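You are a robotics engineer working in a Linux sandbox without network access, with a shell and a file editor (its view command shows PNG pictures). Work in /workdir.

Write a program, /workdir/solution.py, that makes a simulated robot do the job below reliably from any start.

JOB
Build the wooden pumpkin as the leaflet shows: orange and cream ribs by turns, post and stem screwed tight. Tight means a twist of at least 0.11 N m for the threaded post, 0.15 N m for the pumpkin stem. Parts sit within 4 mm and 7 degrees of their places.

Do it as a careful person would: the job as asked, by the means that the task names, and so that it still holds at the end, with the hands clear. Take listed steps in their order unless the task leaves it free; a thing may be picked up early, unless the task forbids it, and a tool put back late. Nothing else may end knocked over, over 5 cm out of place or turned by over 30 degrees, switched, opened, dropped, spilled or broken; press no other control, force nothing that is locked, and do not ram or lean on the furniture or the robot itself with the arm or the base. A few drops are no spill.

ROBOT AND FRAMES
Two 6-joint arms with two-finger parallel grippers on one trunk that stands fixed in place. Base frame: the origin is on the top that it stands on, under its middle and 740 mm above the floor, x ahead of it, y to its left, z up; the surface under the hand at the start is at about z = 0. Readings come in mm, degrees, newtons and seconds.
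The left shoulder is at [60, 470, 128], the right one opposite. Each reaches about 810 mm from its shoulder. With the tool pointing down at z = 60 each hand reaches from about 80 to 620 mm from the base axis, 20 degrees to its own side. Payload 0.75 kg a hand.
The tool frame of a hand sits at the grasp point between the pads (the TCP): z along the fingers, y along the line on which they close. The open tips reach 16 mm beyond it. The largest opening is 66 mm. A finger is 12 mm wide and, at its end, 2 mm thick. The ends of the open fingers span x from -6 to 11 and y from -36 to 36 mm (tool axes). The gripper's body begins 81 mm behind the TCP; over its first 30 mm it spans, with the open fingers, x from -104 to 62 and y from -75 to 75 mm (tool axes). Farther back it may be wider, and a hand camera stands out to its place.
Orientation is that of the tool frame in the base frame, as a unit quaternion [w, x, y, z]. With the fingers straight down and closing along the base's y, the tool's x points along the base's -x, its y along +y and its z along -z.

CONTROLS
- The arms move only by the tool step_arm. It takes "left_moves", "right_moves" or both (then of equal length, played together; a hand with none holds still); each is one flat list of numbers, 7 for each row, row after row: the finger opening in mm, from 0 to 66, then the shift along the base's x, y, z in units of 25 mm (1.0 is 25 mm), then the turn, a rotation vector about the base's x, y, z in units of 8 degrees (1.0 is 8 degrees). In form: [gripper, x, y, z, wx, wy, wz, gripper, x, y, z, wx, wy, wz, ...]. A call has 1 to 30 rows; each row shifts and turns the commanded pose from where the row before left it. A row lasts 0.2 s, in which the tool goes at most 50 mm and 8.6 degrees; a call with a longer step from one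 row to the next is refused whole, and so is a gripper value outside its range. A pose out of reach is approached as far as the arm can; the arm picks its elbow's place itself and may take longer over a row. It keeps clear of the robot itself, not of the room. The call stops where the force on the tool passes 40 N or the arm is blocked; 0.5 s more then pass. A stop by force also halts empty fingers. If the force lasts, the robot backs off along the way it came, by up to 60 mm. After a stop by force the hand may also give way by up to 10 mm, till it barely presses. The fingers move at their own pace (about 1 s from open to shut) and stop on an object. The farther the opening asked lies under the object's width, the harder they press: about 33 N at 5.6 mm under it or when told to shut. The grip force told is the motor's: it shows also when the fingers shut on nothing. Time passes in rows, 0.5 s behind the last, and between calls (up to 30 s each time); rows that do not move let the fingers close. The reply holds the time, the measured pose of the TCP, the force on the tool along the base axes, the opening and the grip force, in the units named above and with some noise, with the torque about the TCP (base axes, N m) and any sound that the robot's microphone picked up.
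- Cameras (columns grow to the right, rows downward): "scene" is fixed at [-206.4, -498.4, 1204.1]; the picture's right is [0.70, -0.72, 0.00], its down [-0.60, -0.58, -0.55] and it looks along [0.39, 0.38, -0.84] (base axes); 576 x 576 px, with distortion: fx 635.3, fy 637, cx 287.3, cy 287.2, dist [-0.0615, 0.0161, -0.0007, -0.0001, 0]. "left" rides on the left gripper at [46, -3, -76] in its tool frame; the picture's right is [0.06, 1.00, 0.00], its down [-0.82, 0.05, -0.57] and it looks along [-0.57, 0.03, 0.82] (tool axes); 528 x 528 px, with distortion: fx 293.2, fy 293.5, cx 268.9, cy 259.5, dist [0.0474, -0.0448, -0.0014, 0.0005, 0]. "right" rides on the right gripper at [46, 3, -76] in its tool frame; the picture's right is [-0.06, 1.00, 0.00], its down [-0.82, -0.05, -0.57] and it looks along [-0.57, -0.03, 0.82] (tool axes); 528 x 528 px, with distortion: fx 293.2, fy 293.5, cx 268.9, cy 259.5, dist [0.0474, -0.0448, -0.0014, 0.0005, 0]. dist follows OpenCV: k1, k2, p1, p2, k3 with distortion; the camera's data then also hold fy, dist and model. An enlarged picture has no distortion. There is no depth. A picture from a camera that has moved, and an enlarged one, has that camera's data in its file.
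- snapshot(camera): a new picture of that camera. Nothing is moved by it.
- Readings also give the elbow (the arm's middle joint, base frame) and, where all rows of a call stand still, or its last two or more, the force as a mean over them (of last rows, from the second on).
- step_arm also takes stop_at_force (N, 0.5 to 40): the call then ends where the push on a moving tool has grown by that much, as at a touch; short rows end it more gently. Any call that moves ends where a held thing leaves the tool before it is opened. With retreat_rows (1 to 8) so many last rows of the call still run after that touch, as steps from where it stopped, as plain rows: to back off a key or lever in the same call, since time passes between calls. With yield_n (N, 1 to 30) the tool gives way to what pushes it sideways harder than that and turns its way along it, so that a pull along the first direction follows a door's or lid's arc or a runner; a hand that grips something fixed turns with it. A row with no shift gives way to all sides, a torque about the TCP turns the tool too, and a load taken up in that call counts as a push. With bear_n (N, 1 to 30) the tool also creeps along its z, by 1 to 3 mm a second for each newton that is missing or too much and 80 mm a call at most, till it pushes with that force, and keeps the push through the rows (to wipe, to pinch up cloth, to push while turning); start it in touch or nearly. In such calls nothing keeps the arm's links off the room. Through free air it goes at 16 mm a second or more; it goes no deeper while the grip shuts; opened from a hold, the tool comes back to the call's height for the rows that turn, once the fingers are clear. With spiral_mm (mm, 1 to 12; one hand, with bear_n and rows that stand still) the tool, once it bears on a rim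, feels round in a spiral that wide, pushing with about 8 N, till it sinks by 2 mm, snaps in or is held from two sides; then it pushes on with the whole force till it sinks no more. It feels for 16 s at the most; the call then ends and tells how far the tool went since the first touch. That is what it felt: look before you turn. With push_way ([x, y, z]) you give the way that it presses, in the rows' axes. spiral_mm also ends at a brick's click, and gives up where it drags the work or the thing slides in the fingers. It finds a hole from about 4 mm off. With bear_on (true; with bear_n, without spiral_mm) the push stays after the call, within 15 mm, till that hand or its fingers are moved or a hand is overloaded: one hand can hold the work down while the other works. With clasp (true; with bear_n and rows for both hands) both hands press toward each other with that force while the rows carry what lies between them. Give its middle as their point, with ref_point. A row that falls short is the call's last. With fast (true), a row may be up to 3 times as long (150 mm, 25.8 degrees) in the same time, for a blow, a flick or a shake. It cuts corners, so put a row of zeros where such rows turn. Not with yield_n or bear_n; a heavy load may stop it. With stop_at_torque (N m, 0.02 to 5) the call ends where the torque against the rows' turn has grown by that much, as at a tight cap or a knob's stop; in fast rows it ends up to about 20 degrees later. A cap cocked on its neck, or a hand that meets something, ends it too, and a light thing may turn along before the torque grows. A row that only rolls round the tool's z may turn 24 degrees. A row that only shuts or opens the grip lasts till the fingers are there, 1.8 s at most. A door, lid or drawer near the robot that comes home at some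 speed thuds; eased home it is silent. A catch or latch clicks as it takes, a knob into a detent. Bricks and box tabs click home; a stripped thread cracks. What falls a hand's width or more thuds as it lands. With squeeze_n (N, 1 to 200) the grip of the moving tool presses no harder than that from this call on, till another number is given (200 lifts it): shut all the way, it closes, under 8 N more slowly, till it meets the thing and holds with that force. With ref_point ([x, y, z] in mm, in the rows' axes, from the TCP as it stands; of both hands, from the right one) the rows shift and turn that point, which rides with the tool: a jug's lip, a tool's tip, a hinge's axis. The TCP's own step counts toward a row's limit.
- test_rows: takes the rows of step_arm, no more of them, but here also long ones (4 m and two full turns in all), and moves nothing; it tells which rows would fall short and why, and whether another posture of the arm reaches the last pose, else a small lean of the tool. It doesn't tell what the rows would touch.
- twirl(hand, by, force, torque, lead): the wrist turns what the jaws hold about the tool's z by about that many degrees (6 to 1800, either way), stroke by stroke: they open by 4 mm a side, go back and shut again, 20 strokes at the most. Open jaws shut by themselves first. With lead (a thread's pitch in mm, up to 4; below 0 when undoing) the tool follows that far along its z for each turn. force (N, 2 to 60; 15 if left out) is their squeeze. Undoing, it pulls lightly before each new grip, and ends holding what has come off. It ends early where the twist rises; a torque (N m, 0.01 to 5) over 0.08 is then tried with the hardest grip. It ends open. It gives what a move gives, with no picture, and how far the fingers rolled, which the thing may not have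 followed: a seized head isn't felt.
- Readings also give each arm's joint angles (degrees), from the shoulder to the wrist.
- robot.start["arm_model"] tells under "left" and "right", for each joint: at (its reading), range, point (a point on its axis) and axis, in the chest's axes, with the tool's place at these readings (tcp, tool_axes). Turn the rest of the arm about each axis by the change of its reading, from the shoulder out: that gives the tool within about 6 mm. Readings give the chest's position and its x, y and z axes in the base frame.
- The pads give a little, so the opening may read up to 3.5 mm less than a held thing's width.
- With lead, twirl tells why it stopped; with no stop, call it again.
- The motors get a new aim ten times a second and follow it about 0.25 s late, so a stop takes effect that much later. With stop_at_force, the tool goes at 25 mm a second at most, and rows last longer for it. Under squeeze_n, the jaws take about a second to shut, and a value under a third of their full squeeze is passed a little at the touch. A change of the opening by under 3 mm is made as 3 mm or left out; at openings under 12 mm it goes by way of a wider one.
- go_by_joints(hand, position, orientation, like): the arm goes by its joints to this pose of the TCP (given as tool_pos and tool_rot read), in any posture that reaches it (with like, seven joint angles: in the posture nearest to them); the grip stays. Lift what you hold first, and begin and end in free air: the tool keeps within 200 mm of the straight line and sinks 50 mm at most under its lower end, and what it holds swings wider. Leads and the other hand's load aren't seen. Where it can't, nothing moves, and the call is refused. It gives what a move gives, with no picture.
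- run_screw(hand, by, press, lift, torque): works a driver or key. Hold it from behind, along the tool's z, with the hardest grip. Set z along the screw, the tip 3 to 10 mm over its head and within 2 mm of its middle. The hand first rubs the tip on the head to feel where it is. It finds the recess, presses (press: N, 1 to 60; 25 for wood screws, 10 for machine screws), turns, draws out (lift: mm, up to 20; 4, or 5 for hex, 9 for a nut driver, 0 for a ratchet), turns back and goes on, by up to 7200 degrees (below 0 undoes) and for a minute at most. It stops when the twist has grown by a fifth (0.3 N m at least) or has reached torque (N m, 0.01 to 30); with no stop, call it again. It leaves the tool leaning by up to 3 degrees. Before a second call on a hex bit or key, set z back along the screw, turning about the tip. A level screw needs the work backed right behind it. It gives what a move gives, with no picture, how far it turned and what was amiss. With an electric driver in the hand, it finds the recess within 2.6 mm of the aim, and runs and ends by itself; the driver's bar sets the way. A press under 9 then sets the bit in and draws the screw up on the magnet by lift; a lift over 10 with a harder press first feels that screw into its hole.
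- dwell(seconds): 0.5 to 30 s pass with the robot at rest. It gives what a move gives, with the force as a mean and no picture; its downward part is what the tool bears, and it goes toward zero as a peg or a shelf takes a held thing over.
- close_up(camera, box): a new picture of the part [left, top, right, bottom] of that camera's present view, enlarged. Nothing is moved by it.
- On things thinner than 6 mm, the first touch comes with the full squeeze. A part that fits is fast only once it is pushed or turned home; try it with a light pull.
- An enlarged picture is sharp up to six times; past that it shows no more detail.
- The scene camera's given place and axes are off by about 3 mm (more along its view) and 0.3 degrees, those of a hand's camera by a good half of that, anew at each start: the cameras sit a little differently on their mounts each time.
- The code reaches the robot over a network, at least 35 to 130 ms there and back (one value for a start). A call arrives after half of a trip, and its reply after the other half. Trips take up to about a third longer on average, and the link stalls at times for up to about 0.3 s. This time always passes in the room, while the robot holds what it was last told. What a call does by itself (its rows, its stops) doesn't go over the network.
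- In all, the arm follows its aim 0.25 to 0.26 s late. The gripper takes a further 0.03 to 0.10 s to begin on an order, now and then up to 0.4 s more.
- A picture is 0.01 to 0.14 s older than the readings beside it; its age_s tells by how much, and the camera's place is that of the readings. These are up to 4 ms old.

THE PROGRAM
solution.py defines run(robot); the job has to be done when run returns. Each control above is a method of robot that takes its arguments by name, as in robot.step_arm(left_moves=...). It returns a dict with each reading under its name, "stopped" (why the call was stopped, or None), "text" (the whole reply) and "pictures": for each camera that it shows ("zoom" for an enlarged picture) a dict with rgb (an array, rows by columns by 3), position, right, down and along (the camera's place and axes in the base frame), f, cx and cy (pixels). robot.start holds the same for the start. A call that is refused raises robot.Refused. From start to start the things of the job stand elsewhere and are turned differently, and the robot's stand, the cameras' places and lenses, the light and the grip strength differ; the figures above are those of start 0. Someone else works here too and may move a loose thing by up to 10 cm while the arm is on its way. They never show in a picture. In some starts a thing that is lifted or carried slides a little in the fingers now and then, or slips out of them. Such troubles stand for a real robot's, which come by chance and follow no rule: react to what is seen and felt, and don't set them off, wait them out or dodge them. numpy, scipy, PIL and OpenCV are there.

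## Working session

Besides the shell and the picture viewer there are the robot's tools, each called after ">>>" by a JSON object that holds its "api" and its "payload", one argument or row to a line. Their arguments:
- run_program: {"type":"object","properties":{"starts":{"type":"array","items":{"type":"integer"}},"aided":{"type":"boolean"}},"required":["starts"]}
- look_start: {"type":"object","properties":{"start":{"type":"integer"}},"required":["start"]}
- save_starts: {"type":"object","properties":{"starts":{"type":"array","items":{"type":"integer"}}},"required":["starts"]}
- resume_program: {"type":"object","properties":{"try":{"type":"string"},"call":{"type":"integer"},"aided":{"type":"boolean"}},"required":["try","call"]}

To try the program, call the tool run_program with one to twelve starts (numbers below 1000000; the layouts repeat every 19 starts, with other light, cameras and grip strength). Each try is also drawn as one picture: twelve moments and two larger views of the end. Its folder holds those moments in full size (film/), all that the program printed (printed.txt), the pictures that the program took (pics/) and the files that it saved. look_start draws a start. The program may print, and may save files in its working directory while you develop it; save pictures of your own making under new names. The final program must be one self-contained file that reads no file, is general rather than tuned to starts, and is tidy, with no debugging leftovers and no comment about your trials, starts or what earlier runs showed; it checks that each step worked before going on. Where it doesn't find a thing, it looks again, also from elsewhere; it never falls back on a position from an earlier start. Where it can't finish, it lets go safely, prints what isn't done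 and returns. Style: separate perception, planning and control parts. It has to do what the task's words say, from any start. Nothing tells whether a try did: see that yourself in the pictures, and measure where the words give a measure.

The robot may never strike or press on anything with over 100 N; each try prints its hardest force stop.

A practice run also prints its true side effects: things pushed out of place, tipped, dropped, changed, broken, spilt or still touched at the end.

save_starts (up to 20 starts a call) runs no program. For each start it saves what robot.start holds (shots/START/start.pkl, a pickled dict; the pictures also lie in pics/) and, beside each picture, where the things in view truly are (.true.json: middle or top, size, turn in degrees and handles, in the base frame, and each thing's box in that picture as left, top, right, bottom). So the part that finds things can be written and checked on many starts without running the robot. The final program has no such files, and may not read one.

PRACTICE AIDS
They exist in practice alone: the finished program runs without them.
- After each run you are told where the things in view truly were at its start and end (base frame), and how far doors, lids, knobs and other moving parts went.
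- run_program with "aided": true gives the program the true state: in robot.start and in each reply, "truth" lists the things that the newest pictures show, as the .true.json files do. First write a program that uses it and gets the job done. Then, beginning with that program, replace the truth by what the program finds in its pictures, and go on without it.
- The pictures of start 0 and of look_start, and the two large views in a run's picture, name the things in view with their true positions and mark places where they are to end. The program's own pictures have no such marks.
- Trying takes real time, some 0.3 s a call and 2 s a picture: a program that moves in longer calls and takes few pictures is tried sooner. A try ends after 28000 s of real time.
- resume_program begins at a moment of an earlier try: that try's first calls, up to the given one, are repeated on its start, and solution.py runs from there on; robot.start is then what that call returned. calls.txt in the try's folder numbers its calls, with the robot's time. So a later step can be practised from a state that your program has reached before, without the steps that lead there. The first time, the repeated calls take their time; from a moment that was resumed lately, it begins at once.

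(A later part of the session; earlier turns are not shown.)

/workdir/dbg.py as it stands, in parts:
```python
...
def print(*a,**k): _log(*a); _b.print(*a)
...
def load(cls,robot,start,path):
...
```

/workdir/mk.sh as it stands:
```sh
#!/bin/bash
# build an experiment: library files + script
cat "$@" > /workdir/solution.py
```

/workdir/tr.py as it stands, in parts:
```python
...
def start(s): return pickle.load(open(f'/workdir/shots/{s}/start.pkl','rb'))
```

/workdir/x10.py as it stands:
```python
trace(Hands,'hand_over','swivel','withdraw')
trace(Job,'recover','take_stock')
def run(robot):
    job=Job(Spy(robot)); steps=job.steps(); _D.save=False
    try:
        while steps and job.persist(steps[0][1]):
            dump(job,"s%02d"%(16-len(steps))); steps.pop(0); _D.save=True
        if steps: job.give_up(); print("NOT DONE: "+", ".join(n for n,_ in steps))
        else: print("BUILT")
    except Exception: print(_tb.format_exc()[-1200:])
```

>>> {"api": "run_program", "payload": {
  "starts": [1000,1001,1002,1003,1004,1005,1006,1007,1008,1009]
}}

```text
start 1000: the program ran to its end; ended at 1534 s after 1216 calls; force stops 0; side effects: none; picture: runs/054_start1000/film.png
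truly, at the start (base frame, mm): round pumpkin base middle [236.0, -41.0, 19.0], turned -71.0 degrees; orange rib middle [451.0, 400.0, 78.0], turned -156.0 degrees; cream rib middle [487.0, 320.0, 78.0], turned -156.0 degrees; orange rib middle [469.0, 360.0, 78.0], turned -156.0 degrees; cream rib middle [437.0, -299.0, 78.0], turned 171.0 degrees; orange rib middle [444.0, -255.0, 78.0], turned 171.0 degrees; cream rib middle [505.0, 279.0, 78.0], turned -156.0 degrees; orange rib middle [430.0, -342.0, 78.0], turned 171.0 degrees; cream rib middle [423.0, -386.0, 78.0], turned 171.0 degrees; green crown middle [307.0, 140.0, 11.0], turned -59.0 degrees; wooden leaf middle [168.0, -264.0, 43.0], turned -163.0 degrees; wooden leaf middle [181.0, -306.0, 43.0], turned -163.0 degrees; threaded post middle [517.0, 237.0, 81.0], turned 114.0 degrees; pumpkin stem middle [287.0, -211.0, 22.0], turned 84.0 degrees; leaf block middle [197.0, -278.0, 11.0], turned -73.0 degrees; long rib rack middle [481.0, 317.0, 11.0], turned -66.0 degrees
truly, at the end (base frame, mm): round pumpkin base middle [236.0, -41.0, 19.0], turned -71.0 degrees; orange rib middle [264.0, 16.0, 80.0], turned 64.0 degrees; cream rib middle [296.0, -20.0, 80.0], turned 19.0 degrees; orange rib middle [179.0, -13.0, 80.0], turned 155.0 degrees; cream rib middle [176.0, -61.0, 80.0], turned -161.0 degrees; orange rib middle [293.0, -69.0, 80.0], turned -26.0 degrees; cream rib middle [216.0, 19.0, 80.0], turned 109.0 degrees; orange rib middle [208.0, -97.0, 80.0], turned -116.0 degrees; cream rib middle [257.0, -100.0, 80.0], turned -71.0 degrees; green crown middle [236.0, -40.0, 153.0], turned -29.0 degrees; wooden leaf middle [274.0, -62.0, 184.0], turned -29.0 degrees; wooden leaf middle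 [197.0, -20.0, 184.0], turned 151.0 degrees; threaded post middle [236.0, -41.0, 99.0], turned -112.0 degrees; pumpkin stem middle [236.0, -41.0, 186.0], turned 142.0 degrees; leaf pane middle [330.0, -939.0, 66.0], turned 0.0 degrees; leaf pane middle [330.0, -987.0, 66.0], turned 0.0 degrees
The post is tight: it has borne a twist of 0.22 N m.
The stem is tight: it has borne a twist of 0.24 N m.
The pumpkin is built.

start 1001: the program ran to its end; ended at 1427 s after 1193 calls; force stops 0; side effects: none; picture: runs/054_start1001/film.png
truly, at the start (base frame, mm): round pumpkin base middle [215.0, -22.0, 19.0], turned -99.0 degrees; orange rib middle [389.0, 449.0, 78.0], turned -155.0 degrees; cream rib middle [427.0, 369.0, 78.0], turned -155.0 degrees; orange rib middle [408.0, 409.0, 78.0], turned -155.0 degrees; cream rib middle [478.0, -256.0, 78.0], turned -152.0 degrees; orange rib middle [457.0, -217.0, 78.0], turned -152.0 degrees; cream rib middle [446.0, 329.0, 78.0], turned -155.0 degrees; orange rib middle [499.0, -295.0, 78.0], turned -152.0 degrees; cream rib middle [519.0, -334.0, 78.0], turned -152.0 degrees; green crown middle [372.0, 173.0, 11.0], turned -118.0 degrees; wooden leaf middle [138.0, -204.0, 43.0], turned -174.0 degrees; wooden leaf middle [143.0, -247.0, 43.0], turned -174.0 degrees; threaded post middle [458.0, 287.0, 81.0], turned 115.0 degrees; pumpkin stem middle [371.0, -104.0, 22.0], turned 93.0 degrees; short rib rack middle [482.0, -279.0, 11.0], turned -62.0 degrees; long rib rack middle [421.0, 366.0, 11.0], turned -65.0 degrees
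truly, at the end (base frame, mm): round pumpkin base middle [215.0, -22.0, 19.0], turned -99.0 degrees; orange rib middle [178.0, 30.0, 80.0], turned 125.0 degrees; cream rib middle [152.0, -11.0, 80.0], turned 170.0 degrees; orange rib middle [266.0, 15.0, 80.0], turned 35.0 degrees; cream rib middle [204.0, -84.0, 80.0], turned -99.0 degrees; orange rib middle [163.0, -59.0, 80.0], turned -145.0 degrees; cream rib middle [225.0, 41.0, 80.0], turned 81.0 degrees; orange rib middle [251.0, -73.0, 80.0], turned -55.0 degrees; cream rib middle [277.0, -32.0, 80.0], turned -10.0 degrees; green crown middle [215.0, -21.0, 153.0], turned -55.0 degrees; wooden leaf middle [190.0, 15.0, 184.0], turned 125.0 degrees; wooden leaf middle [240.0, -57.0, 184.0], turned -55.0 degrees; threaded post middle [215.0, -22.0, 99.0], turned -174.0 degrees; pumpkin stem middle [215.0, -22.0, 186.0], turned 23.0 degrees; leaf pane middle [280.0, -889.0, 66.0], turned 0.0 degrees; leaf pane middle [280.0, -937.0, 66.0], turned 0.0 degrees
The post is tight: it has borne a twist of 0.23 N m.
Trouble: the crown is not where it was.
The stem is tight: it has borne a twist of 0.23 N m.
The pumpkin is built.

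start 1002: the program ran to its end; ended at 1467 s after 1234 calls; force stops 0; side effects: none; picture: runs/054_start1002/film.png
truly, at the start (base frame, mm): round pumpkin base middle [191.0, -55.0, 19.0], turned -65.0 degrees; orange rib middle [418.0, 409.0, 78.0], turned 149.0 degrees; cream rib middle [373.0, 334.0, 78.0], turned 149.0 degrees; orange rib middle [396.0, 372.0, 78.0], turned 149.0 degrees; cream rib middle [517.0, -235.0, 78.0], turned -175.0 degrees; orange rib middle [513.0, -192.0, 78.0], turned -175.0 degrees; cream rib middle [351.0, 296.0, 78.0], turned 149.0 degrees; orange rib middle [521.0, -279.0, 78.0], turned -175.0 degrees; cream rib middle [525.0, -323.0, 78.0], turned -175.0 degrees; green crown middle [244.0, 136.0, 11.0], turned -98.0 degrees; wooden leaf middle [151.0, -233.0, 43.0], turned 169.0 degrees; wooden leaf middle [142.0, -276.0, 43.0], turned 169.0 degrees; threaded post middle [322.0, 262.0, 81.0], turned 59.0 degrees; pumpkin stem middle [240.0, -229.0, 22.0], turned 103.0 degrees; long rib rack middle [368.0, 337.0, 11.0], turned -121.0 degrees; short rib rack middle [512.0, -258.0, 11.0], turned -85.0 degrees
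truly, at the end (base frame, mm): round pumpkin base middle [191.0, -55.0, 19.0], turned -65.0 degrees; orange rib middle [213.0, 4.0, 80.0], turned 70.0 degrees; cream rib middle [135.0, -84.0, 80.0], turned -155.0 degrees; orange rib middle [132.0, -33.0, 80.0], turned 159.0 degrees; cream rib middle [165.0, 3.0, 80.0], turned 115.0 degrees; orange rib middle [251.0, -77.0, 80.0], turned -20.0 degrees; cream rib middle [249.0, -28.0, 80.0], turned 25.0 degrees; orange rib middle [169.0, -114.0, 80.0], turned -110.0 degrees; cream rib middle [218.0, -112.0, 80.0], turned -65.0 degrees; green crown middle [191.0, -54.0, 153.0], turned 161.0 degrees; wooden leaf middle [149.0, -40.0, 184.0], turned 161.0 degrees; wooden leaf middle [233.0, -69.0, 184.0], turned -19.0 degrees; threaded post middle [191.0, -55.0, 99.0], turned 159.0 degrees; pumpkin stem middle [191.0, -55.0, 186.0], turned 81.0 degrees; leaf pane middle [280.0, -939.0, 66.0], turned 0.0 degrees; leaf pane middle [280.0, -987.0, 66.0], turned 0.0 degrees
The post is tight: it has borne a twist of 0.21 N m.
The stem is tight: it has borne a twist of 0.22 N m.
The pumpkin is built.

start 1003: the program ran to its end; ended at 1492 s after 1190 calls; force stops 0; side effects: none; picture: runs/054_start1003/film.png
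truly, at the start (base frame, mm): round pumpkin base middle [262.0, -48.0, 19.0], turned -70.0 degrees; orange rib middle [487.0, 412.0, 78.0], turned 157.0 degrees; cream rib middle [452.0, 331.0, 78.0], turned 157.0 degrees; orange rib middle [469.0, 372.0, 78.0], turned 157.0 degrees; cream rib middle [519.0, -261.0, 78.0], turned 178.0 degrees; orange rib middle [520.0, -217.0, 78.0], turned 178.0 degrees; cream rib middle [435.0, 291.0, 78.0], turned 157.0 degrees; orange rib middle [517.0, -305.0, 78.0], turned 178.0 degrees; cream rib middle [515.0, -349.0, 78.0], turned 178.0 degrees; green crown middle [249.0, 149.0, 11.0], turned -99.0 degrees; wooden leaf middle [130.0, -311.0, 43.0], turned -158.0 degrees; wooden leaf middle [147.0, -352.0, 43.0], turned -158.0 degrees; threaded post middle [411.0, 253.0, 81.0], turned 67.0 degrees; pumpkin stem middle [185.0, -228.0, 22.0], turned 102.0 degrees; short rib rack middle [511.0, -283.0, 11.0], turned -92.0 degrees; leaf block middle [160.0, -323.0, 11.0], turned -68.0 degrees
truly, at the end (base frame, mm): round pumpkin base middle [263.0, -47.0, 19.0], turned -70.0 degrees; orange rib middle [285.0, -107.0, 80.0], turned -71.0 degrees; cream rib middle [206.0, -20.0, 80.0], turned 154.0 degrees; orange rib middle [242.0, 12.0, 80.0], turned 110.0 degrees; cream rib middle [237.0, -105.0, 80.0], turned -115.0 degrees; orange rib middle [323.0, -26.0, 80.0], turned 20.0 degrees; cream rib middle [291.0, 10.0, 80.0], turned 65.0 degrees; orange rib middle [204.0, -69.0, 80.0], turned -160.0 degrees; cream rib middle [320.0, -76.0, 80.0], turned -25.0 degrees; green crown middle [263.0, -47.0, 153.0], turned -68.0 degrees; wooden leaf middle [279.0, -88.0, 184.0], turned -68.0 degrees; wooden leaf middle [246.0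, -6.0, 184.0], turned 112.0 degrees; threaded post middle [263.0, -47.0, 99.0], turned -67.0 degrees; pumpkin stem middle [263.0, -47.0, 186.0], turned 113.0 degrees; leaf pane middle [280.0, -939.0, 66.0], turned 0.0 degrees; leaf pane middle [280.0, -987.0, 66.0], turned 0.0 degrees
Trouble: the right arm stopped: out of reach.
The post is tight: it has borne a twist of 0.22 N m.
The stem is tight: it has borne a twist of 0.21 N m.
The pumpkin is built.

start 1004: the program ran to its end; ended at 1450 s after 1177 calls; force stops 0; side effects: none; picture: runs/054_start1004/film.png
truly, at the start (base frame, mm): round pumpkin base middle [278.0, -58.0, 19.0], turned -108.0 degrees; orange rib middle [389.0, 409.0, 78.0], turned -170.0 degrees; cream rib middle [404.0, 323.0, 78.0], turned -170.0 degrees; orange rib middle [397.0, 366.0, 78.0], turned -170.0 degrees; cream rib middle [477.0, -346.0, 78.0], turned -158.0 degrees; orange rib middle [461.0, -305.0, 78.0], turned -158.0 degrees; cream rib middle [412.0, 280.0, 78.0], turned -170.0 degrees; orange rib middle [493.0, -387.0, 78.0], turned -158.0 degrees; cream rib middle [509.0, -428.0, 78.0], turned -158.0 degrees; green crown middle [234.0, 175.0, 11.0], turned -101.0 degrees; wooden leaf middle [283.0, -324.0, 43.0], turned -158.0 degrees; wooden leaf middle [300.0, -365.0, 43.0], turned -158.0 degrees; threaded post middle [414.0, 235.0, 81.0], turned 100.0 degrees; pumpkin stem middle [277.0, -226.0, 22.0], turned 116.0 degrees; short rib rack middle [479.0, -369.0, 11.0], turned -68.0 degrees; leaf block middle [313.0, -336.0, 11.0], turned -68.0 degrees
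truly, at the end (base frame, mm): round pumpkin base middle [278.0, -59.0, 19.0], turned -108.0 degrees; orange rib middle [298.0, 1.0, 80.0], turned 72.0 degrees; cream rib middle [307.0, -115.0, 80.0], turned -64.0 degrees; orange rib middle [218.0, -39.0, 80.0], turned 162.0 degrees; cream rib middle [335.0, -30.0, 80.0], turned 27.0 degrees; orange rib middle [339.0, -76.0, 80.0], turned -18.0 degrees; cream rib middle [249.0, -2.0, 80.0], turned 117.0 degrees; orange rib middle [256.0, -118.0, 80.0], turned -108.0 degrees; cream rib middle [222.0, -87.0, 80.0], turned -153.0 degrees; green crown middle [278.0, -58.0, 153.0], turned -20.0 degrees; wooden leaf middle [319.0, -74.0, 184.0], turned -20.0 degrees; wooden leaf middle [236.0, -44.0, 184.0], turned 160.0 degrees; threaded post middle [278.0, -59.0, 99.0], turned 75.0 degrees; pumpkin stem middle [278.0, -59.0, 186.0], turned 160.0 degrees; turkey wing middle [267.0, 820.0, 27.0], turned -180.0 degrees; long rib rack middle [396.0, 322.0, 11.0], turned -80.0 degrees
The post is tight: it has borne a twist of 0.21 N m.
The stem is tight: it has borne a twist of 0.23 N m.
The pumpkin is built.

start 1005: the program ran to its end; ended at 1542 s after 1212 calls; force stops 0; side effects: none; picture: runs/054_start1005/film.png
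truly, at the start (base frame, mm): round pumpkin base middle [258.0, -1.0, 19.0], turned -123.0 degrees; orange rib middle [484.0, 471.0, 78.0], turned 174.0 degrees; cream rib middle [475.0, 383.0, 78.0], turned 174.0 degrees; orange rib middle [480.0, 427.0, 78.0], turned 174.0 degrees; cream rib middle [506.0, -329.0, 78.0], turned -157.0 degrees; orange rib middle [489.0, -289.0, 78.0], turned -157.0 degrees; cream rib middle [471.0, 339.0, 78.0], turned 174.0 degrees; orange rib middle [523.0, -370.0, 78.0], turned -157.0 degrees; cream rib middle [540.0, -411.0, 78.0], turned -157.0 degrees; green crown middle [318.0, 236.0, 11.0], turned -111.0 degrees; wooden leaf middle [181.0, -233.0, 43.0], turned -149.0 degrees; wooden leaf middle [204.0, -271.0, 43.0], turned -149.0 degrees; threaded post middle [460.0, 296.0, 81.0], turned 84.0 degrees; pumpkin stem middle [345.0, -178.0, 22.0], turned 95.0 degrees; short rib rack middle [508.0, -352.0, 11.0], turned -67.0 degrees; leaf block middle [212.0, -240.0, 11.0], turned -59.0 degrees
truly, at the end (base frame, mm): round pumpkin base middle [259.0, -1.0, 19.0], turned -123.0 degrees; orange rib middle [246.0, 61.0, 80.0], turned 102.0 degrees; cream rib middle [206.0, 33.0, 80.0], turned 147.0 degrees; orange rib middle [321.0, 11.0, 80.0], turned 12.0 degrees; cream rib middle [224.0, -54.0, 80.0], turned -123.0 degrees; orange rib middle [197.0, -14.0, 80.0], turned -169.0 degrees; cream rib middle [294.0, 51.0, 80.0], turned 57.0 degrees; orange rib middle [271.0, -63.0, 80.0], turned -78.0 degrees; cream rib middle [312.0, -36.0, 80.0], turned -34.0 degrees; green crown middle [259.0, -1.0, 153.0], turned 103.0 degrees; wooden leaf middle [268.0, -44.0, 184.0], turned -77.0 degrees; wooden leaf middle [249.0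, 42.0, 184.0], turned 103.0 degrees; threaded post middle [259.0, -1.0, 99.0], turned 162.0 degrees; pumpkin stem middle [259.0, -1.0, 186.0], turned 147.0 degrees; leaf pane middle [330.0, -889.0, 66.0], turned 0.0 degrees; leaf pane middle [330.0, -937.0, 66.0], turned 0.0 degrees
The post is tight: it has borne a twist of 0.23 N m.
The stem is tight: it has borne a twist of 0.30 N m.
The pumpkin is built.

start 1006: the program ran to its end; ended at 1427 s after 1136 calls; force stops 1, the hardest at 51 N; side effects: none; picture: runs/054_start1006/film.png
truly, at the start (base frame, mm): round pumpkin base middle [188.0, 44.0, 19.0], turned -106.0 degrees; orange rib middle [400.0, 390.0, 78.0], turned -167.0 degrees; cream rib middle [420.0, 304.0, 78.0], turned -167.0 degrees; orange rib middle [410.0, 347.0, 78.0], turned -167.0 degrees; cream rib middle [423.0, -301.0, 78.0], turned 146.0 degrees; orange rib middle [448.0, -265.0, 78.0], turned 146.0 degrees; cream rib middle [430.0, 261.0, 78.0], turned -167.0 degrees; orange rib middle [398.0, -337.0, 78.0], turned 146.0 degrees; cream rib middle [373.0, -373.0, 78.0], turned 146.0 degrees; green crown middle [156.0, 246.0, 11.0], turned -118.0 degrees; wooden leaf middle [152.0, -240.0, 43.0], turned -165.0 degrees; wooden leaf middle [163.0, -283.0, 43.0], turned -165.0 degrees; threaded post middle [434.0, 217.0, 81.0], turned 103.0 degrees; pumpkin stem middle [226.0, -137.0, 22.0], turned 91.0 degrees; short rib rack middle [405.0, -315.0, 11.0], turned -124.0 degrees; long rib rack middle [414.0, 302.0, 11.0], turned -77.0 degrees
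truly, at the end (base frame, mm): round pumpkin base middle [177.0, 46.0, 19.0], turned -112.0 degrees; orange rib middle [154.0, -13.0, 80.0], turned -112.0 degrees; cream rib middle [119.0, 21.0, 80.0], turned -157.0 degrees; orange rib middle [201.0, 104.0, 80.0], turned 68.0 degrees; cream rib middle [202.0, -12.0, 80.0], turned -67.0 degrees; orange rib middle [118.0, 69.0, 80.0], turned 158.0 degrees; cream rib middle [235.0, 70.0, 80.0], turned 23.0 degrees; orange rib middle [236.0, 22.0, 80.0], turned -21.0 degrees; cream rib middle [152.0, 104.0, 80.0], turned 113.0 degrees; green crown middle [177.0, 46.0, 153.0], turned 161.0 degrees; wooden leaf middle [152.0, -240.0, 43.0], turned -165.0 degrees; wooden leaf middle [163.0, -283.0, 43.0], turned -165.0 degrees; threaded post middle [177.0, 46.0, 99.0], turned -166.0 degrees; pumpkin stem middle [177.0, 46.0, 187.0], turned 25.0 degrees; leaf pane middle [280.0, -839.0, 66.0], turned 0.0 degrees; leaf pane middle [280.0, -887.0, 66.0], turned 0.0 degrees
The post is tight: it has borne a twist of 0.22 N m.
Trouble: the left arm stopped: out of reach.
Trouble: the left arm stopped: out of reach.
Trouble: the stem does not screw down.
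Trouble: the left hand has no room to hold the stem.
Trouble: the left hand has no room to hold the stem.
Trouble: the left hand has no room to hold the stem.
Trouble: the left hand has no room to hold the stem.
Trouble: the left hand has no room to hold the stem.
Trouble: the left hand has no room to hold the stem.
Not done: the stem, lining up the crown, leaf 1, leaf 2, the last look.

start 1007: the program ran to its end; ended at 1505 s after 1247 calls; force stops 0; side effects: none; picture: runs/054_start1007/film.png
truly, at the start (base frame, mm): round pumpkin base middle [248.0, -5.0, 19.0], turned -89.0 degrees; orange rib middle [401.0, 407.0, 78.0], turned -145.0 degrees; cream rib middle [452.0, 335.0, 78.0], turned -145.0 degrees; orange rib middle [427.0, 371.0, 78.0], turned -145.0 degrees; cream rib middle [417.0, -289.0, 78.0], turned 154.0 degrees; orange rib middle [436.0, -250.0, 78.0], turned 154.0 degrees; cream rib middle [477.0, 299.0, 78.0], turned -145.0 degrees; orange rib middle [397.0, -328.0, 78.0], turned 154.0 degrees; cream rib middle [378.0, -368.0, 78.0], turned 154.0 degrees; green crown middle [294.0, 163.0, 11.0], turned -92.0 degrees; wooden leaf middle [97.0, -290.0, 43.0], turned -174.0 degrees; wooden leaf middle [101.0, -334.0, 43.0], turned -174.0 degrees; threaded post middle [497.0, 259.0, 81.0], turned 125.0 degrees; pumpkin stem middle [159.0, -142.0, 22.0], turned 103.0 degrees; long rib rack middle [446.0, 331.0, 11.0], turned -55.0 degrees; short rib rack middle [401.0, -306.0, 11.0], turned -116.0 degrees
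truly, at the end (base frame, mm): round pumpkin base middle [248.0, -7.0, 19.0], turned -90.0 degrees; orange rib middle [248.0, 56.0, 80.0], turned 90.0 degrees; cream rib middle [201.0, 36.0, 80.0], turned 135.0 degrees; orange rib middle [311.0, -7.0, 80.0], turned 0.0 degrees; cream rib middle [293.0, -52.0, 80.0], turned -44.0 degrees; orange rib middle [185.0, -7.0, 80.0], turned -180.0 degrees; cream rib middle [293.0, 38.0, 80.0], turned 45.0 degrees; orange rib middle [248.0, -70.0, 80.0], turned -90.0 degrees; cream rib middle [202.0, -50.0, 80.0], turned -135.0 degrees; green crown middle [248.0, -6.0, 153.0], turned -180.0 degrees; wooden leaf middle [204.0, -7.0, 184.0], turned -180.0 degrees; wooden leaf middle [292.0, -6.0, 184.0], turned 0.0 degrees; threaded post middle [248.0, -7.0, 99.0], turned -168.0 degrees; pumpkin stem middle [248.0, -7.0, 186.0], turned 77.0 degrees; leaf pane middle [280.0, -939.0, 66.0], turned 0.0 degrees; leaf pane middle [280.0, -987.0, 66.0], turned 0.0 degrees
The post is tight: it has borne a twist of 0.23 N m.
Trouble: the crown is not where it was.
The stem is tight: it has borne a twist of 0.23 N m.
The pumpkin is built.

start 1008: the program ran to its end; ended at 1560 s after 1215 calls; force stops 0; side effects: none; picture: runs/054_start1008/film.png
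truly, at the start (base frame, mm): round pumpkin base middle [252.0, -18.0, 19.0], turned -87.0 degrees; orange rib middle [427.0, 394.0, 78.0], turned 163.0 degrees; cream rib middle [402.0, 310.0, 78.0], turned 163.0 degrees; orange rib middle [415.0, 352.0, 78.0], turned 163.0 degrees; cream rib middle [450.0, -313.0, 78.0], turned 143.0 degrees; orange rib middle [477.0, -278.0, 78.0], turned 143.0 degrees; cream rib middle [389.0, 268.0, 78.0], turned 163.0 degrees; orange rib middle [423.0, -348.0, 78.0], turned 143.0 degrees; cream rib middle [397.0, -383.0, 78.0], turned 143.0 degrees; green crown middle [158.0, 149.0, 11.0], turned -96.0 degrees; wooden leaf middle [149.0, -188.0, 43.0], turned -178.0 degrees; wooden leaf middle [151.0, -232.0, 43.0], turned -178.0 degrees; threaded post middle [370.0, 228.0, 81.0], turned 73.0 degrees; pumpkin stem middle [327.0, -186.0, 22.0], turned 73.0 degrees; short rib rack middle [432.0, -327.0, 11.0], turned -127.0 degrees; long rib rack middle [396.0, 312.0, 11.0], turned -107.0 degrees
truly, at the end (base frame, mm): round pumpkin base middle [252.0, -18.0, 19.0], turned -88.0 degrees; orange rib middle [250.0, 45.0, 80.0], turned 92.0 degrees; cream rib middle [206.0, 25.0, 80.0], turned 137.0 degrees; orange rib middle [189.0, -21.0, 80.0], turned -178.0 degrees; cream rib middle [299.0, -61.0, 80.0], turned -43.0 degrees; orange rib middle [315.0, -13.0, 80.0], turned 2.0 degrees; cream rib middle [295.0, 28.0, 80.0], turned 47.0 degrees; orange rib middle [253.0, -82.0, 80.0], turned -88.0 degrees; cream rib middle [209.0, -65.0, 80.0], turned -132.0 degrees; green crown middle [252.0, -18.0, 153.0], turned -89.0 degrees; wooden leaf middle [251.0, 26.0, 184.0], turned 91.0 degrees; wooden leaf middle [252.0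, -63.0, 184.0], turned -89.0 degrees; threaded post middle [252.0, -18.0, 99.0], turned 170.0 degrees; pumpkin stem middle [252.0, -18.0, 186.0], turned 115.0 degrees; short rib rack middle [429.0, -327.0, 11.0], turned -128.0 degrees; leaf pane middle [280.0, -889.0, 66.0], turned 0.0 degrees
The post is tight: it has borne a twist of 0.21 N m.
Trouble: the stem is not where it was.
The stem is tight: it has borne a twist of 0.22 N m.
The pumpkin is built.

start 1009: the program ran to its end; ended at 1459 s after 1225 calls; force stops 0; side effects: none; picture: runs/054_start1009/film.png
truly, at the start (base frame, mm): round pumpkin base middle [260.0, -64.0, 19.0], turned -83.0 degrees; orange rib middle [414.0, 403.0, 78.0], turned 149.0 degrees; cream rib middle [368.0, 327.0, 78.0], turned 149.0 degrees; orange rib middle [391.0, 365.0, 78.0], turned 149.0 degrees; cream rib middle [500.0, -279.0, 78.0], turned -143.0 degrees; orange rib middle [474.0, -243.0, 78.0], turned -143.0 degrees; cream rib middle [346.0, 289.0, 78.0], turned 149.0 degrees; orange rib middle [526.0, -314.0, 78.0], turned -143.0 degrees; cream rib middle [553.0, -349.0, 78.0], turned -143.0 degrees; green crown middle [232.0, 92.0, 11.0], turned -92.0 degrees; wooden leaf middle [182.0, -272.0, 43.0], turned -161.0 degrees; wooden leaf middle [197.0, -314.0, 43.0], turned -161.0 degrees; threaded post middle [318.0, 255.0, 81.0], turned 59.0 degrees; pumpkin stem middle [335.0, -230.0, 22.0], turned 70.0 degrees; short rib rack middle [508.0, -300.0, 11.0], turned -53.0 degrees; leaf block middle [212.0, -285.0, 11.0], turned -71.0 degrees
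truly, at the end (base frame, mm): round pumpkin base middle [260.0, -66.0, 19.0], turned -84.0 degrees; orange rib middle [266.0, -129.0, 80.0], turned -84.0 degrees; cream rib middle [211.0, -26.0, 80.0], turned 140.0 degrees; orange rib middle [254.0, -3.0, 80.0], turned 95.0 degrees; cream rib middle [309.0, -107.0, 80.0], turned -40.0 degrees; orange rib middle [197.0, -73.0, 80.0], turned -174.0 degrees; cream rib middle [300.0, -17.0, 80.0], turned 51.0 degrees; orange rib middle [323.0, -60.0, 80.0], turned 6.0 degrees; cream rib middle [220.0, -115.0, 80.0], turned -129.0 degrees; green crown middle [260.0, -67.0, 153.0], turned -173.0 degrees; wooden leaf middle [217.0, -72.0, 184.0], turned -173.0 degrees; wooden leaf middle [304.0, -60.0, 184.0], turned 7.0 degrees; threaded post middle [260.0, -66.0, 99.0], turned -85.0 degrees; pumpkin stem middle [260.0, -66.0, 186.0], turned 76.0 degrees; leaf pane middle [330.0, -989.0, 66.0], turned 0.0 degrees; leaf pane middle [330.0, -1037.0, 66.0], turned 0.0 degrees
The post is tight: it has borne a twist of 0.20 N m.
The stem is tight: it has borne a twist of 0.25 N m.
The pumpkin is built.
```

View /workdir/runs/054_start1006/film.png

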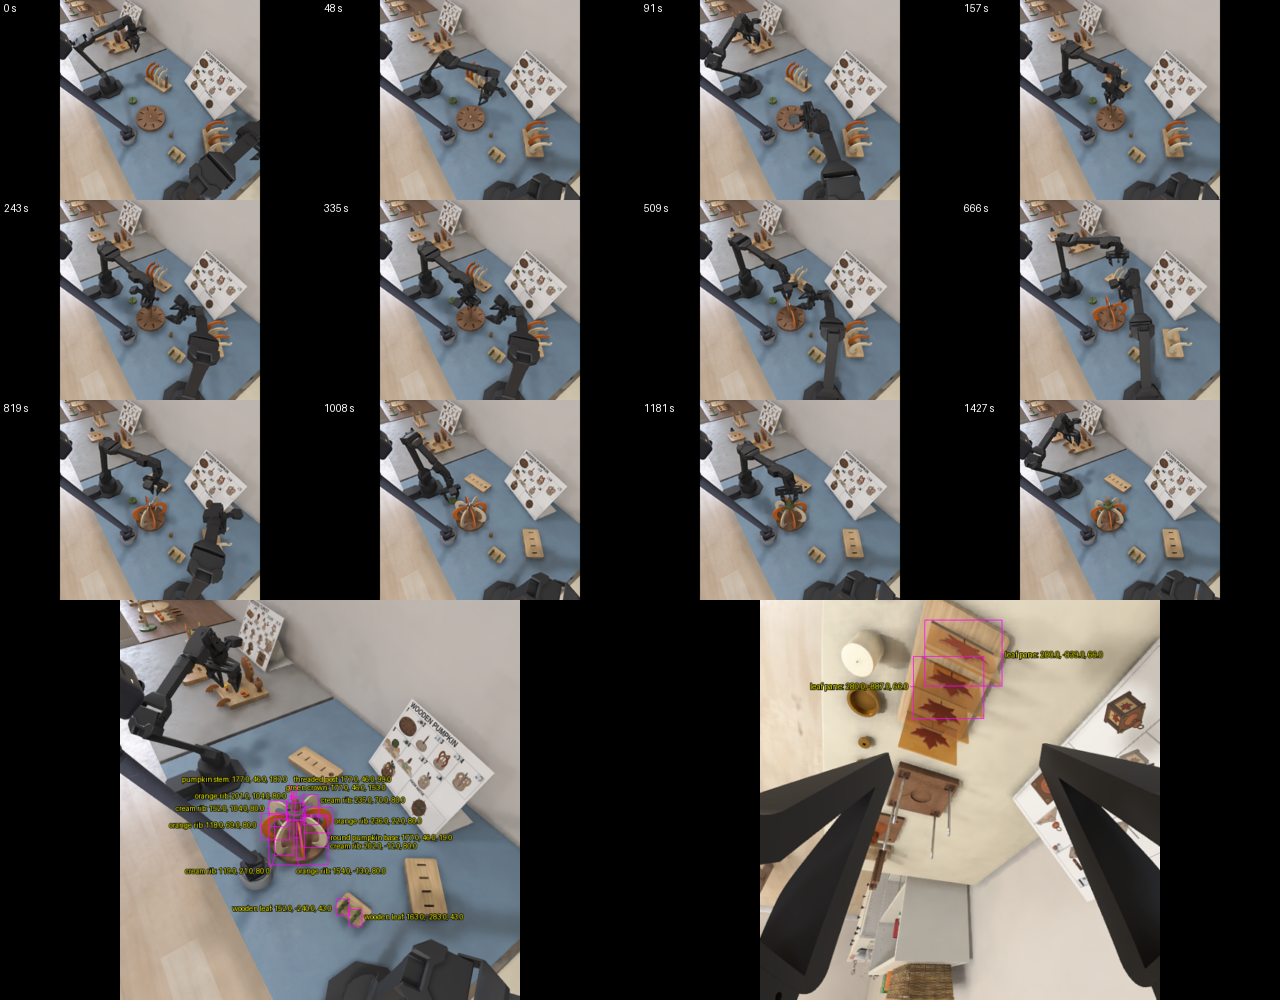

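```bash
cd /workdir && ls runs/054_start1006; cat runs/054_start1006/printed.txt; head -3 runs/054_start1006/calls.txt; awk 'NR>=880{printf "%s:%s:%s ", $1,int($2),substr($4,1,2)}' runs/054_start1006/calls.txt; echo; grep -v -E "step_arm$|close_up$|snapshot$|go_by_joints$" runs/054_start1006/calls.txt | head
```

```text
calls.txt
film
film.png
pics
printed.txt
solution.py
The post is tight: it has borne a twist of 0.22 N m.
Trouble: the left arm stopped: out of reach.
Trouble: the left arm stopped: out of reach.
Trouble: the stem does not screw down.
Trouble: the left hand has no room to hold the stem.
Trouble: the left hand has no room to hold the stem.
Trouble: the left hand has no room to hold the stem.
Trouble: the left hand has no room to hold the stem.
Trouble: the left hand has no room to hold the stem.
Trouble: the left hand has no room to hold the stem.
Not done: the stem, lining up the crown, leaf 1, leaf 2, the last look.
1 0.8 s go_by_joints
2 3.4 s step_arm
3 4.2 s go_by_joints
880:1084:st 881:1085:st 882:1086:st 883:1086:st 884:1088:st 885:1092:st 886:1096:st 887:1100:st 888:1107:st 889:1107:cl 890:1107:cl 891:1107:cl 892:1109:st 893:1110:st 894:1111:st 895:1112:st 896:1113:st 897:1114:st 898:1114:cl 899:1114:cl 900:1114:cl 901:1116:st 902:1117:st 903:1118:st 904:1118:cl 905:1118:cl 906:1118:cl 907:1120:st 908:1121:st 909:1122:st 910:1123:st 911:1124:st 912:1125:st 913:1126:st 914:1127:st 915:1127:cl 916:1127:cl 917:1127:cl 918:1128:st 919:1129:st 920:1131:st 921:1131:cl 922:1131:cl 923:1132:cl 924:1133:st 925:1137:st 926:1141:st 927:1141:cl 928:1141:cl 929:1141:cl 930:1147:st 931:1151:st 932:1154:st 933:1154:cl 934:1155:st 935:1159:st 936:1160:cl 937:1162:st 938:1163:st 939:1164:st 940:1165:st 941:1166:st 942:1167:st 943:1168:st 944:1170:st 945:1171:st 946:1172:st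 947:1173:st 948:1174:st 949:1174:st 950:1175:st 951:1176:st 952:1177:st 953:1178:st 954:1178:cl 955:1178:cl 956:1180:st 957:1181:st 958:1182:st 959:1184:st 960:1185:st 961:1185:st 962:1186:st 963:1187:st 964:1188:st 965:1190:st 966:1191:st 967:1192:st 968:1193:st 969:1194:st 970:1195:st 971:1197:st 972:1198:st 973:1199:st 974:1200:st 975:1201:st 976:1202:st 977:1203:st 978:1204:st 979:1205:st 980:1206:st 981:1207:st 982:1210:st 983:1210:cl 984:1210:cl 985:1212:st 986:1213:st 987:1214:st 988:1215:st 989:1216:st 990:1217:st 991:1218:st 992:1218:st 993:1220:st 994:1221:st 995:1222:st 996:1223:st 997:1224:st 998:1226:st 999:1227:st 1000:1228:st 1001:1229:st 1002:1230:st 1003:1231:st 1004:1235:st 1005:1235:cl 1006:1235:cl 1007:1237:st 1008:1238:st 1009:1239:st 1010:1240:st 1011:1241:st 1012:1242:st 1013:1243:st 1014:1244:st 1015:1245:st 1016:1245:st 1017:1247:st 1018:1248:st 1019:1249:st 1020:1250:st 1021:1251:st 1022:1253:st 1023:1254:st 1024:1255:st 1025:1256:st 1026:1257:st 1027:1258:st 1028:1260:st 1029:1261:st 1030:1262:st 1031:1263:st 1032:1264:st 1033:1265:st 1034:1269:st 1035:1269:cl 1036:1269:cl 1037:1271:st 1038:1272:st 1039:1273:st 1040:1274:st 1041:1275:st 1042:1276:st 1043:1277:st 1044:1278:st 1045:1279:st 1046:1279:st 1047:1281:st 1048:1282:st 1049:1283:st 1050:1284:st 1051:1285:st 1052:1287:st 1053:1288:st 1054:1289:st 1055:1290:st 1056:1291:st 1057:1293:st 1058:1294:st 1059:1295:st 1060:1296:st 1061:1297:st 1062:1298:st 1063:1299:st 1064:1303:st 1065:1303:cl 1066:1304:cl 1067:1306:st 1068:1307:st 1069:1308:go 1070:1313:st 1071:1318:st 1072:1324:st 1073:1324:cl 1074:1325:cl 1075:1325:cl 1076:1325:cl 1077:1331:st 1078:1331:cl 1079:1331:cl 1080:1334:st 1081:1334:cl 1082:1341:st 1083:1341:cl 1084:1341:cl 1085:1342:cl 1086:1342:cl 1087:1347:st 1088:1347:cl 1089:1348:cl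 1090:1351:st 1091:1351:cl 1092:1358:st 1093:1358:cl 1094:1358:cl 1095:1358:cl 1096:1359:cl 1097:1364:st 1098:1364:cl 1099:1364:cl 1100:1368:st 1101:1368:cl 1102:1375:st 1103:1375:cl 1104:1375:cl 1105:1375:cl 1106:1375:cl 1107:1381:st 1108:1381:cl 1109:1381:cl 1110:1385:st 1111:1385:cl 1112:1391:st 1113:1391:cl 1114:1392:cl 1115:1392:cl 1116:1392:cl 1117:1398:st 1118:1398:cl 1119:1398:cl 1120:1402:st 1121:1402:cl 1122:1408:st 1123:1408:cl 1124:1409:cl 1125:1409:cl 1126:1409:cl 1127:1415:st 1128:1415:cl 1129:1415:cl 1130:1418:st 1131:1419:cl 1132:1425:st 1133:1425:cl 1134:1426:cl 1135:1426:cl 1136:1426:cl 
```

```bash
cd /workdir && cp solution.py old/final_v1.py && grep -h "out of reach" runs/0[345]*/log.txt | grep NOTE | cut -c1-260 | sort | uniq | head -12; python3 - <<'E'
import pickle
s=pickle.load(open('/workdir/shots/18/start.pkl','rb')); print(s['arm_model']['left']['range'])
E
grep -n "MOST_SWING" -r src old/*/g_*.py | head; ./mk.sh src/[a-y]_*.py dbg.py x10.py
```

```text
[1033  1329s cpu  69] NOTE step_arm left hand out of reach, approached as far as the arm can : row 21 (row 21: joint 4 at its end (1 is at the shoulder); short by 33.0 mm and 4.0 degrees)
[524   693s cpu  37] NOTE step_arm left hand out of reach, approached as far as the arm can : row 20 (row 20: joint 4 at its end (1 is at the shoulder); short by 10.0 mm and 2.0 degrees)
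[623   755s cpu  43] NOTE step_arm left hand out of reach, approached as far as the arm can : row 1 (row 1: the arm is stretched; short by 3.0 mm and 0.0 degrees)
[[-175.0, 175.0], [-104.0, 70.0], [0.0, 0.0], [2.0, 178.0], [-175.0, 175.0], [-105.0, 126.0], [-175.0, 175.0]]
src/g_kinematics.py:19:    MOST_SWING, LEAST_BEND, LEAST_WRIST_BEND = 74.5, 20.0, 20.0
src/g_kinematics.py:32:        self.low[0], self.high[0] = -self.MOST_SWING, self.MOST_SWING
old/src_ctx10/g_kinematics.py:19:    MOST_SWING, LEAST_BEND, LEAST_WRIST_BEND = 74.5, 20.0, 20.0
old/src_ctx10/g_kinematics.py:32:        self.low[0], self.high[0] = -self.MOST_SWING, self.MOST_SWING
old/src_ctx11/g_kinematics.py:19:    MOST_SWING, LEAST_BEND, LEAST_WRIST_BEND = 74.5, 20.0, 20.0
old/src_ctx11/g_kinematics.py:32:        self.low[0], self.high[0] = -self.MOST_SWING, self.MOST_SWING
old/src_ctx12/g_kinematics.py:19:    MOST_SWING, LEAST_BEND, LEAST_WRIST_BEND = 74.5, 20.0, 20.0
old/src_ctx12/g_kinematics.py:32:        self.low[0], self.high[0] = -self.MOST_SWING, self.MOST_SWING
old/src_ctx7/g_kinematics.py:19:    MOST_SWING, LEAST_BEND, LEAST_WRIST_BEND = 74.5, 20.0, 20.0
old/src_ctx7/g_kinematics.py:32:        self.low[0], self.high[0] = -self.MOST_SWING, self.MOST_SWING
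```

>>> {"api": "run_program", "payload": {
  "starts": [1006,1003],
  "aided": true
}}

```text
start 1006: the program ran to its end; ended at 1430 s after 1168 calls; force stops 0; side effects: none; picture: runs/055_start1006/film.png
truly, at the start (base frame, mm): round pumpkin base middle [188.0, 44.0, 19.0], turned -106.0 degrees; orange rib middle [400.0, 390.0, 78.0], turned -167.0 degrees; cream rib middle [420.0, 304.0, 78.0], turned -167.0 degrees; orange rib middle [410.0, 347.0, 78.0], turned -167.0 degrees; cream rib middle [423.0, -301.0, 78.0], turned 146.0 degrees; orange rib middle [448.0, -265.0, 78.0], turned 146.0 degrees; cream rib middle [430.0, 261.0, 78.0], turned -167.0 degrees; orange rib middle [398.0, -337.0, 78.0], turned 146.0 degrees; cream rib middle [373.0, -373.0, 78.0], turned 146.0 degrees; green crown middle [156.0, 246.0, 11.0], turned -118.0 degrees; wooden leaf middle [152.0, -240.0, 43.0], turned -165.0 degrees; wooden leaf middle [163.0, -283.0, 43.0], turned -165.0 degrees; threaded post middle [434.0, 217.0, 81.0], turned 103.0 degrees; pumpkin stem middle [226.0, -137.0, 22.0], turned 91.0 degrees; short rib rack middle [405.0, -315.0, 11.0], turned -124.0 degrees; long rib rack middle [414.0, 302.0, 11.0], turned -77.0 degrees
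truly, at the end (base frame, mm): round pumpkin base middle [188.0, 43.0, 19.0], turned -106.0 degrees; orange rib middle [157.0, 98.0, 80.0], turned 119.0 degrees; cream rib middle [171.0, -19.0, 80.0], turned -106.0 degrees; orange rib middle [244.0, 73.0, 80.0], turned 29.0 degrees; cream rib middle [249.0, 25.0, 80.0], turned -15.0 degrees; orange rib middle [133.0, 11.0, 80.0], turned -151.0 degrees; cream rib middle [206.0, 103.0, 80.0], turned 74.0 degrees; orange rib middle [219.0, -13.0, 80.0], turned -61.0 degrees; cream rib middle [127.0, 60.0, 80.0], turned 164.0 degrees; green crown middle [189.0, 42.0, 153.0], turned -58.0 degrees; wooden leaf middle [211.0, 4.0, 184.0], turned -58.0 degrees; wooden leaf middle [165.0, 79.0, 184.0], turned 122.0 degrees; threaded post middle [188.0, 43.0, 99.0], turned -177.0 degrees; pumpkin stem middle [188.0, 43.0, 186.0], turned 47.0 degrees; leaf pane middle [280.0, -839.0, 66.0], turned 0.0 degrees; leaf pane middle [280.0, -887.0, 66.0], turned 0.0 degrees
The post is tight: it has borne a twist of 0.23 N m.
Trouble: the crown is not where it was.
The stem is tight: it has borne a twist of 0.23 N m.
BUILT

start 1003: the program ran to its end; ended at 1475 s after 1182 calls; force stops 0; side effects: none; picture: runs/055_start1003/film.png
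truly, at the start (base frame, mm): round pumpkin base middle [262.0, -48.0, 19.0], turned -70.0 degrees; orange rib middle [487.0, 412.0, 78.0], turned 157.0 degrees; cream rib middle [452.0, 331.0, 78.0], turned 157.0 degrees; orange rib middle [469.0, 372.0, 78.0], turned 157.0 degrees; cream rib middle [519.0, -261.0, 78.0], turned 178.0 degrees; orange rib middle [520.0, -217.0, 78.0], turned 178.0 degrees; cream rib middle [435.0, 291.0, 78.0], turned 157.0 degrees; orange rib middle [517.0, -305.0, 78.0], turned 178.0 degrees; cream rib middle [515.0, -349.0, 78.0], turned 178.0 degrees; green crown middle [249.0, 149.0, 11.0], turned -99.0 degrees; wooden leaf middle [130.0, -311.0, 43.0], turned -158.0 degrees; wooden leaf middle [147.0, -352.0, 43.0], turned -158.0 degrees; threaded post middle [411.0, 253.0, 81.0], turned 67.0 degrees; pumpkin stem middle [185.0, -228.0, 22.0], turned 102.0 degrees; short rib rack middle [511.0, -283.0, 11.0], turned -92.0 degrees; leaf block middle [160.0, -323.0, 11.0], turned -68.0 degrees
truly, at the end (base frame, mm): round pumpkin base middle [263.0, -48.0, 19.0], turned -71.0 degrees; orange rib middle [284.0, -107.0, 80.0], turned -71.0 degrees; cream rib middle [206.0, -20.0, 80.0], turned 154.0 degrees; orange rib middle [242.0, 12.0, 80.0], turned 109.0 degrees; cream rib middle [235.0, -105.0, 80.0], turned -116.0 degrees; orange rib middle [323.0, -27.0, 80.0], turned 19.0 degrees; cream rib middle [290.0, 9.0, 80.0], turned 64.0 degrees; orange rib middle [203.0, -69.0, 80.0], turned -160.0 degrees; cream rib middle [319.0, -77.0, 80.0], turned -26.0 degrees; green crown middle [262.0, -47.0, 153.0], turned -72.0 degrees; wooden leaf middle [276.0, -89.0, 184.0], turned -72.0 degrees; wooden leaf middle [249.0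, -5.0, 184.0], turned 108.0 degrees; threaded post middle [263.0, -48.0, 99.0], turned -65.0 degrees; pumpkin stem middle [263.0, -48.0, 186.0], turned 123.0 degrees; leaf pane middle [280.0, -939.0, 66.0], turned 0.0 degrees; leaf pane middle [280.0, -987.0, 66.0], turned 0.0 degrees
The post is tight: it has borne a twist of 0.21 N m.
The stem is tight: it has borne a twist of 0.23 N m.
BUILT
```

```bash
cd /workdir && grep go_by_joints runs/054_start1006/calls.txt; echo; grep go_by_joints runs/054_start1003/calls.txt; cat > solution.py <<'E'
def run(robot):
    for k,v in robot.start.items():
        if k not in ('pictures','truth','arm_model','text') and not k.startswith(('right_','chest')): print(k,':',v)
E
grep -n "74\b\|75\b\|76\b\|swing" old/*.py old/*/*.py x[1-9].py xlib.py 2>/dev/null | grep -iE "swing|waist" | cut -c1-200 | head -12
```

```text
1 0.8 s go_by_joints
3 4.2 s go_by_joints
789 965.5 s go_by_joints
1069 1308.3 s go_by_joints

1 0.9 s go_by_joints
3 5.2 s go_by_joints
75 171.3 s go_by_joints
old/final_v1.py:946:    MOST_SWING, LEAST_BEND, LEAST_WRIST_BEND = 74.5, 20.0, 20.0
old/final_v1.py:1236:    postures = np.array([(chain.outward * swing, lean, 68 - lean, 0, 100, 0)
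old/final_v1.py:1237:                         for swing in (0, 25, 45, 62) for lean in (-40, -15, 5)], float)
old/final_v1.py:1427:        before, swing = self.read, (strains[best] - moves[best] - self.play) / self.most_play
old/final_v1.py:1435:            self.most_play = np.clip(self.most_play + 0.5 * short * swing / (swing ** 2 + 2), 0.03, 1.0)
old/src_ctx10/g_kinematics.py:19:    MOST_SWING, LEAST_BEND, LEAST_WRIST_BEND = 74.5, 20.0, 20.0
old/src_ctx10/h_planning.py:189:    postures = np.array([(chain.outward * swing, lean, 68 - lean, 0, 100, 0)
old/src_ctx10/h_planning.py:190:                         for swing in (0, 25, 45, 62) for lean in (-40, -15, 5)], float)
old/src_ctx10/i_control.py:178:        before, swing = self.read, (strains[best] - moves[best] - self.play) / self.most_play
old/src_ctx10/i_control.py:186:            self.most_play = np.clip(self.most_play + 0.5 * short * swing / (swing ** 2 + 2), 0.03, 1.0)
old/src_ctx11/g_kinematics.py:19:    MOST_SWING, LEAST_BEND, LEAST_WRIST_BEND = 74.5, 20.0, 20.0
old/src_ctx11/h_planning.py:190:    postures = np.array([(chain.outward * swing, lean, 68 - lean, 0, 100, 0)
```

>>> {"api": "resume_program", "payload": {
  "try": "054_start1006",
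  "call": 1067,
  "aided": true
}}

```text
start 1006: the program ran to its end; ended at 1306 s after 0 calls; force stops 1, the hardest at 51 N; side effects: none; picture: runs/056_start1006/film.png
truly, at the start (base frame, mm): round pumpkin base middle [188.0, 44.0, 19.0], turned -106.0 degrees; orange rib middle [400.0, 390.0, 78.0], turned -167.0 degrees; cream rib middle [420.0, 304.0, 78.0], turned -167.0 degrees; orange rib middle [410.0, 347.0, 78.0], turned -167.0 degrees; cream rib middle [423.0, -301.0, 78.0], turned 146.0 degrees; orange rib middle [448.0, -265.0, 78.0], turned 146.0 degrees; cream rib middle [430.0, 261.0, 78.0], turned -167.0 degrees; orange rib middle [398.0, -337.0, 78.0], turned 146.0 degrees; cream rib middle [373.0, -373.0, 78.0], turned 146.0 degrees; green crown middle [156.0, 246.0, 11.0], turned -118.0 degrees; wooden leaf middle [152.0, -240.0, 43.0], turned -165.0 degrees; wooden leaf middle [163.0, -283.0, 43.0], turned -165.0 degrees; threaded post middle [434.0, 217.0, 81.0], turned 103.0 degrees; pumpkin stem middle [226.0, -137.0, 22.0], turned 91.0 degrees; short rib rack middle [405.0, -315.0, 11.0], turned -124.0 degrees; long rib rack middle [414.0, 302.0, 11.0], turned -77.0 degrees
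truly, at the end (base frame, mm): round pumpkin base middle [177.0, 46.0, 19.0], turned -112.0 degrees; orange rib middle [154.0, -13.0, 80.0], turned -112.0 degrees; cream rib middle [119.0, 21.0, 80.0], turned -157.0 degrees; orange rib middle [201.0, 104.0, 80.0], turned 68.0 degrees; cream rib middle [202.0, -12.0, 80.0], turned -67.0 degrees; orange rib middle [118.0, 69.0, 80.0], turned 158.0 degrees; cream rib middle [235.0, 70.0, 80.0], turned 23.0 degrees; orange rib middle [236.0, 22.0, 80.0], turned -21.0 degrees; cream rib middle [152.0, 104.0, 80.0], turned 113.0 degrees; green crown middle [177.0, 46.0, 153.0], turned 161.0 degrees; wooden leaf middle [152.0, -240.0, 43.0], turned -165.0 degrees; wooden leaf middle [163.0, -283.0, 43.0], turned -165.0 degrees; threaded post middle [177.0, 46.0, 99.0], turned -166.0 degrees; pumpkin stem middle [177.0, 46.0, 187.0], turned 25.0 degrees; leaf pane middle [280.0, -839.0, 66.0], turned 0.0 degrees; leaf pane middle [280.0, -887.0, 66.0], turned 0.0 degrees
stopped : None
clock : 1306.4
left_tool_pos : [187.4, 50.2, 231.8]
left_tool_rot : [0.035, -0.675, 0.737, 0.008]
left_ft_force : [-1.3, 6.9, -3.4]
left_ft_torque : [-0.05, 0.02, 0.02]
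left_opening : 43.5
left_finger_force : 0.1
left_joint angles : [74.6, 18.1, 0.0, 65.0, -3.2, 99.5, 159.0]
left_elbow : [100.0, 326.1, 394.9]
left joints allow a turn about the tool's z of : [330.0, -10.0]
stops so far : 1, the hardest at 51 N
```

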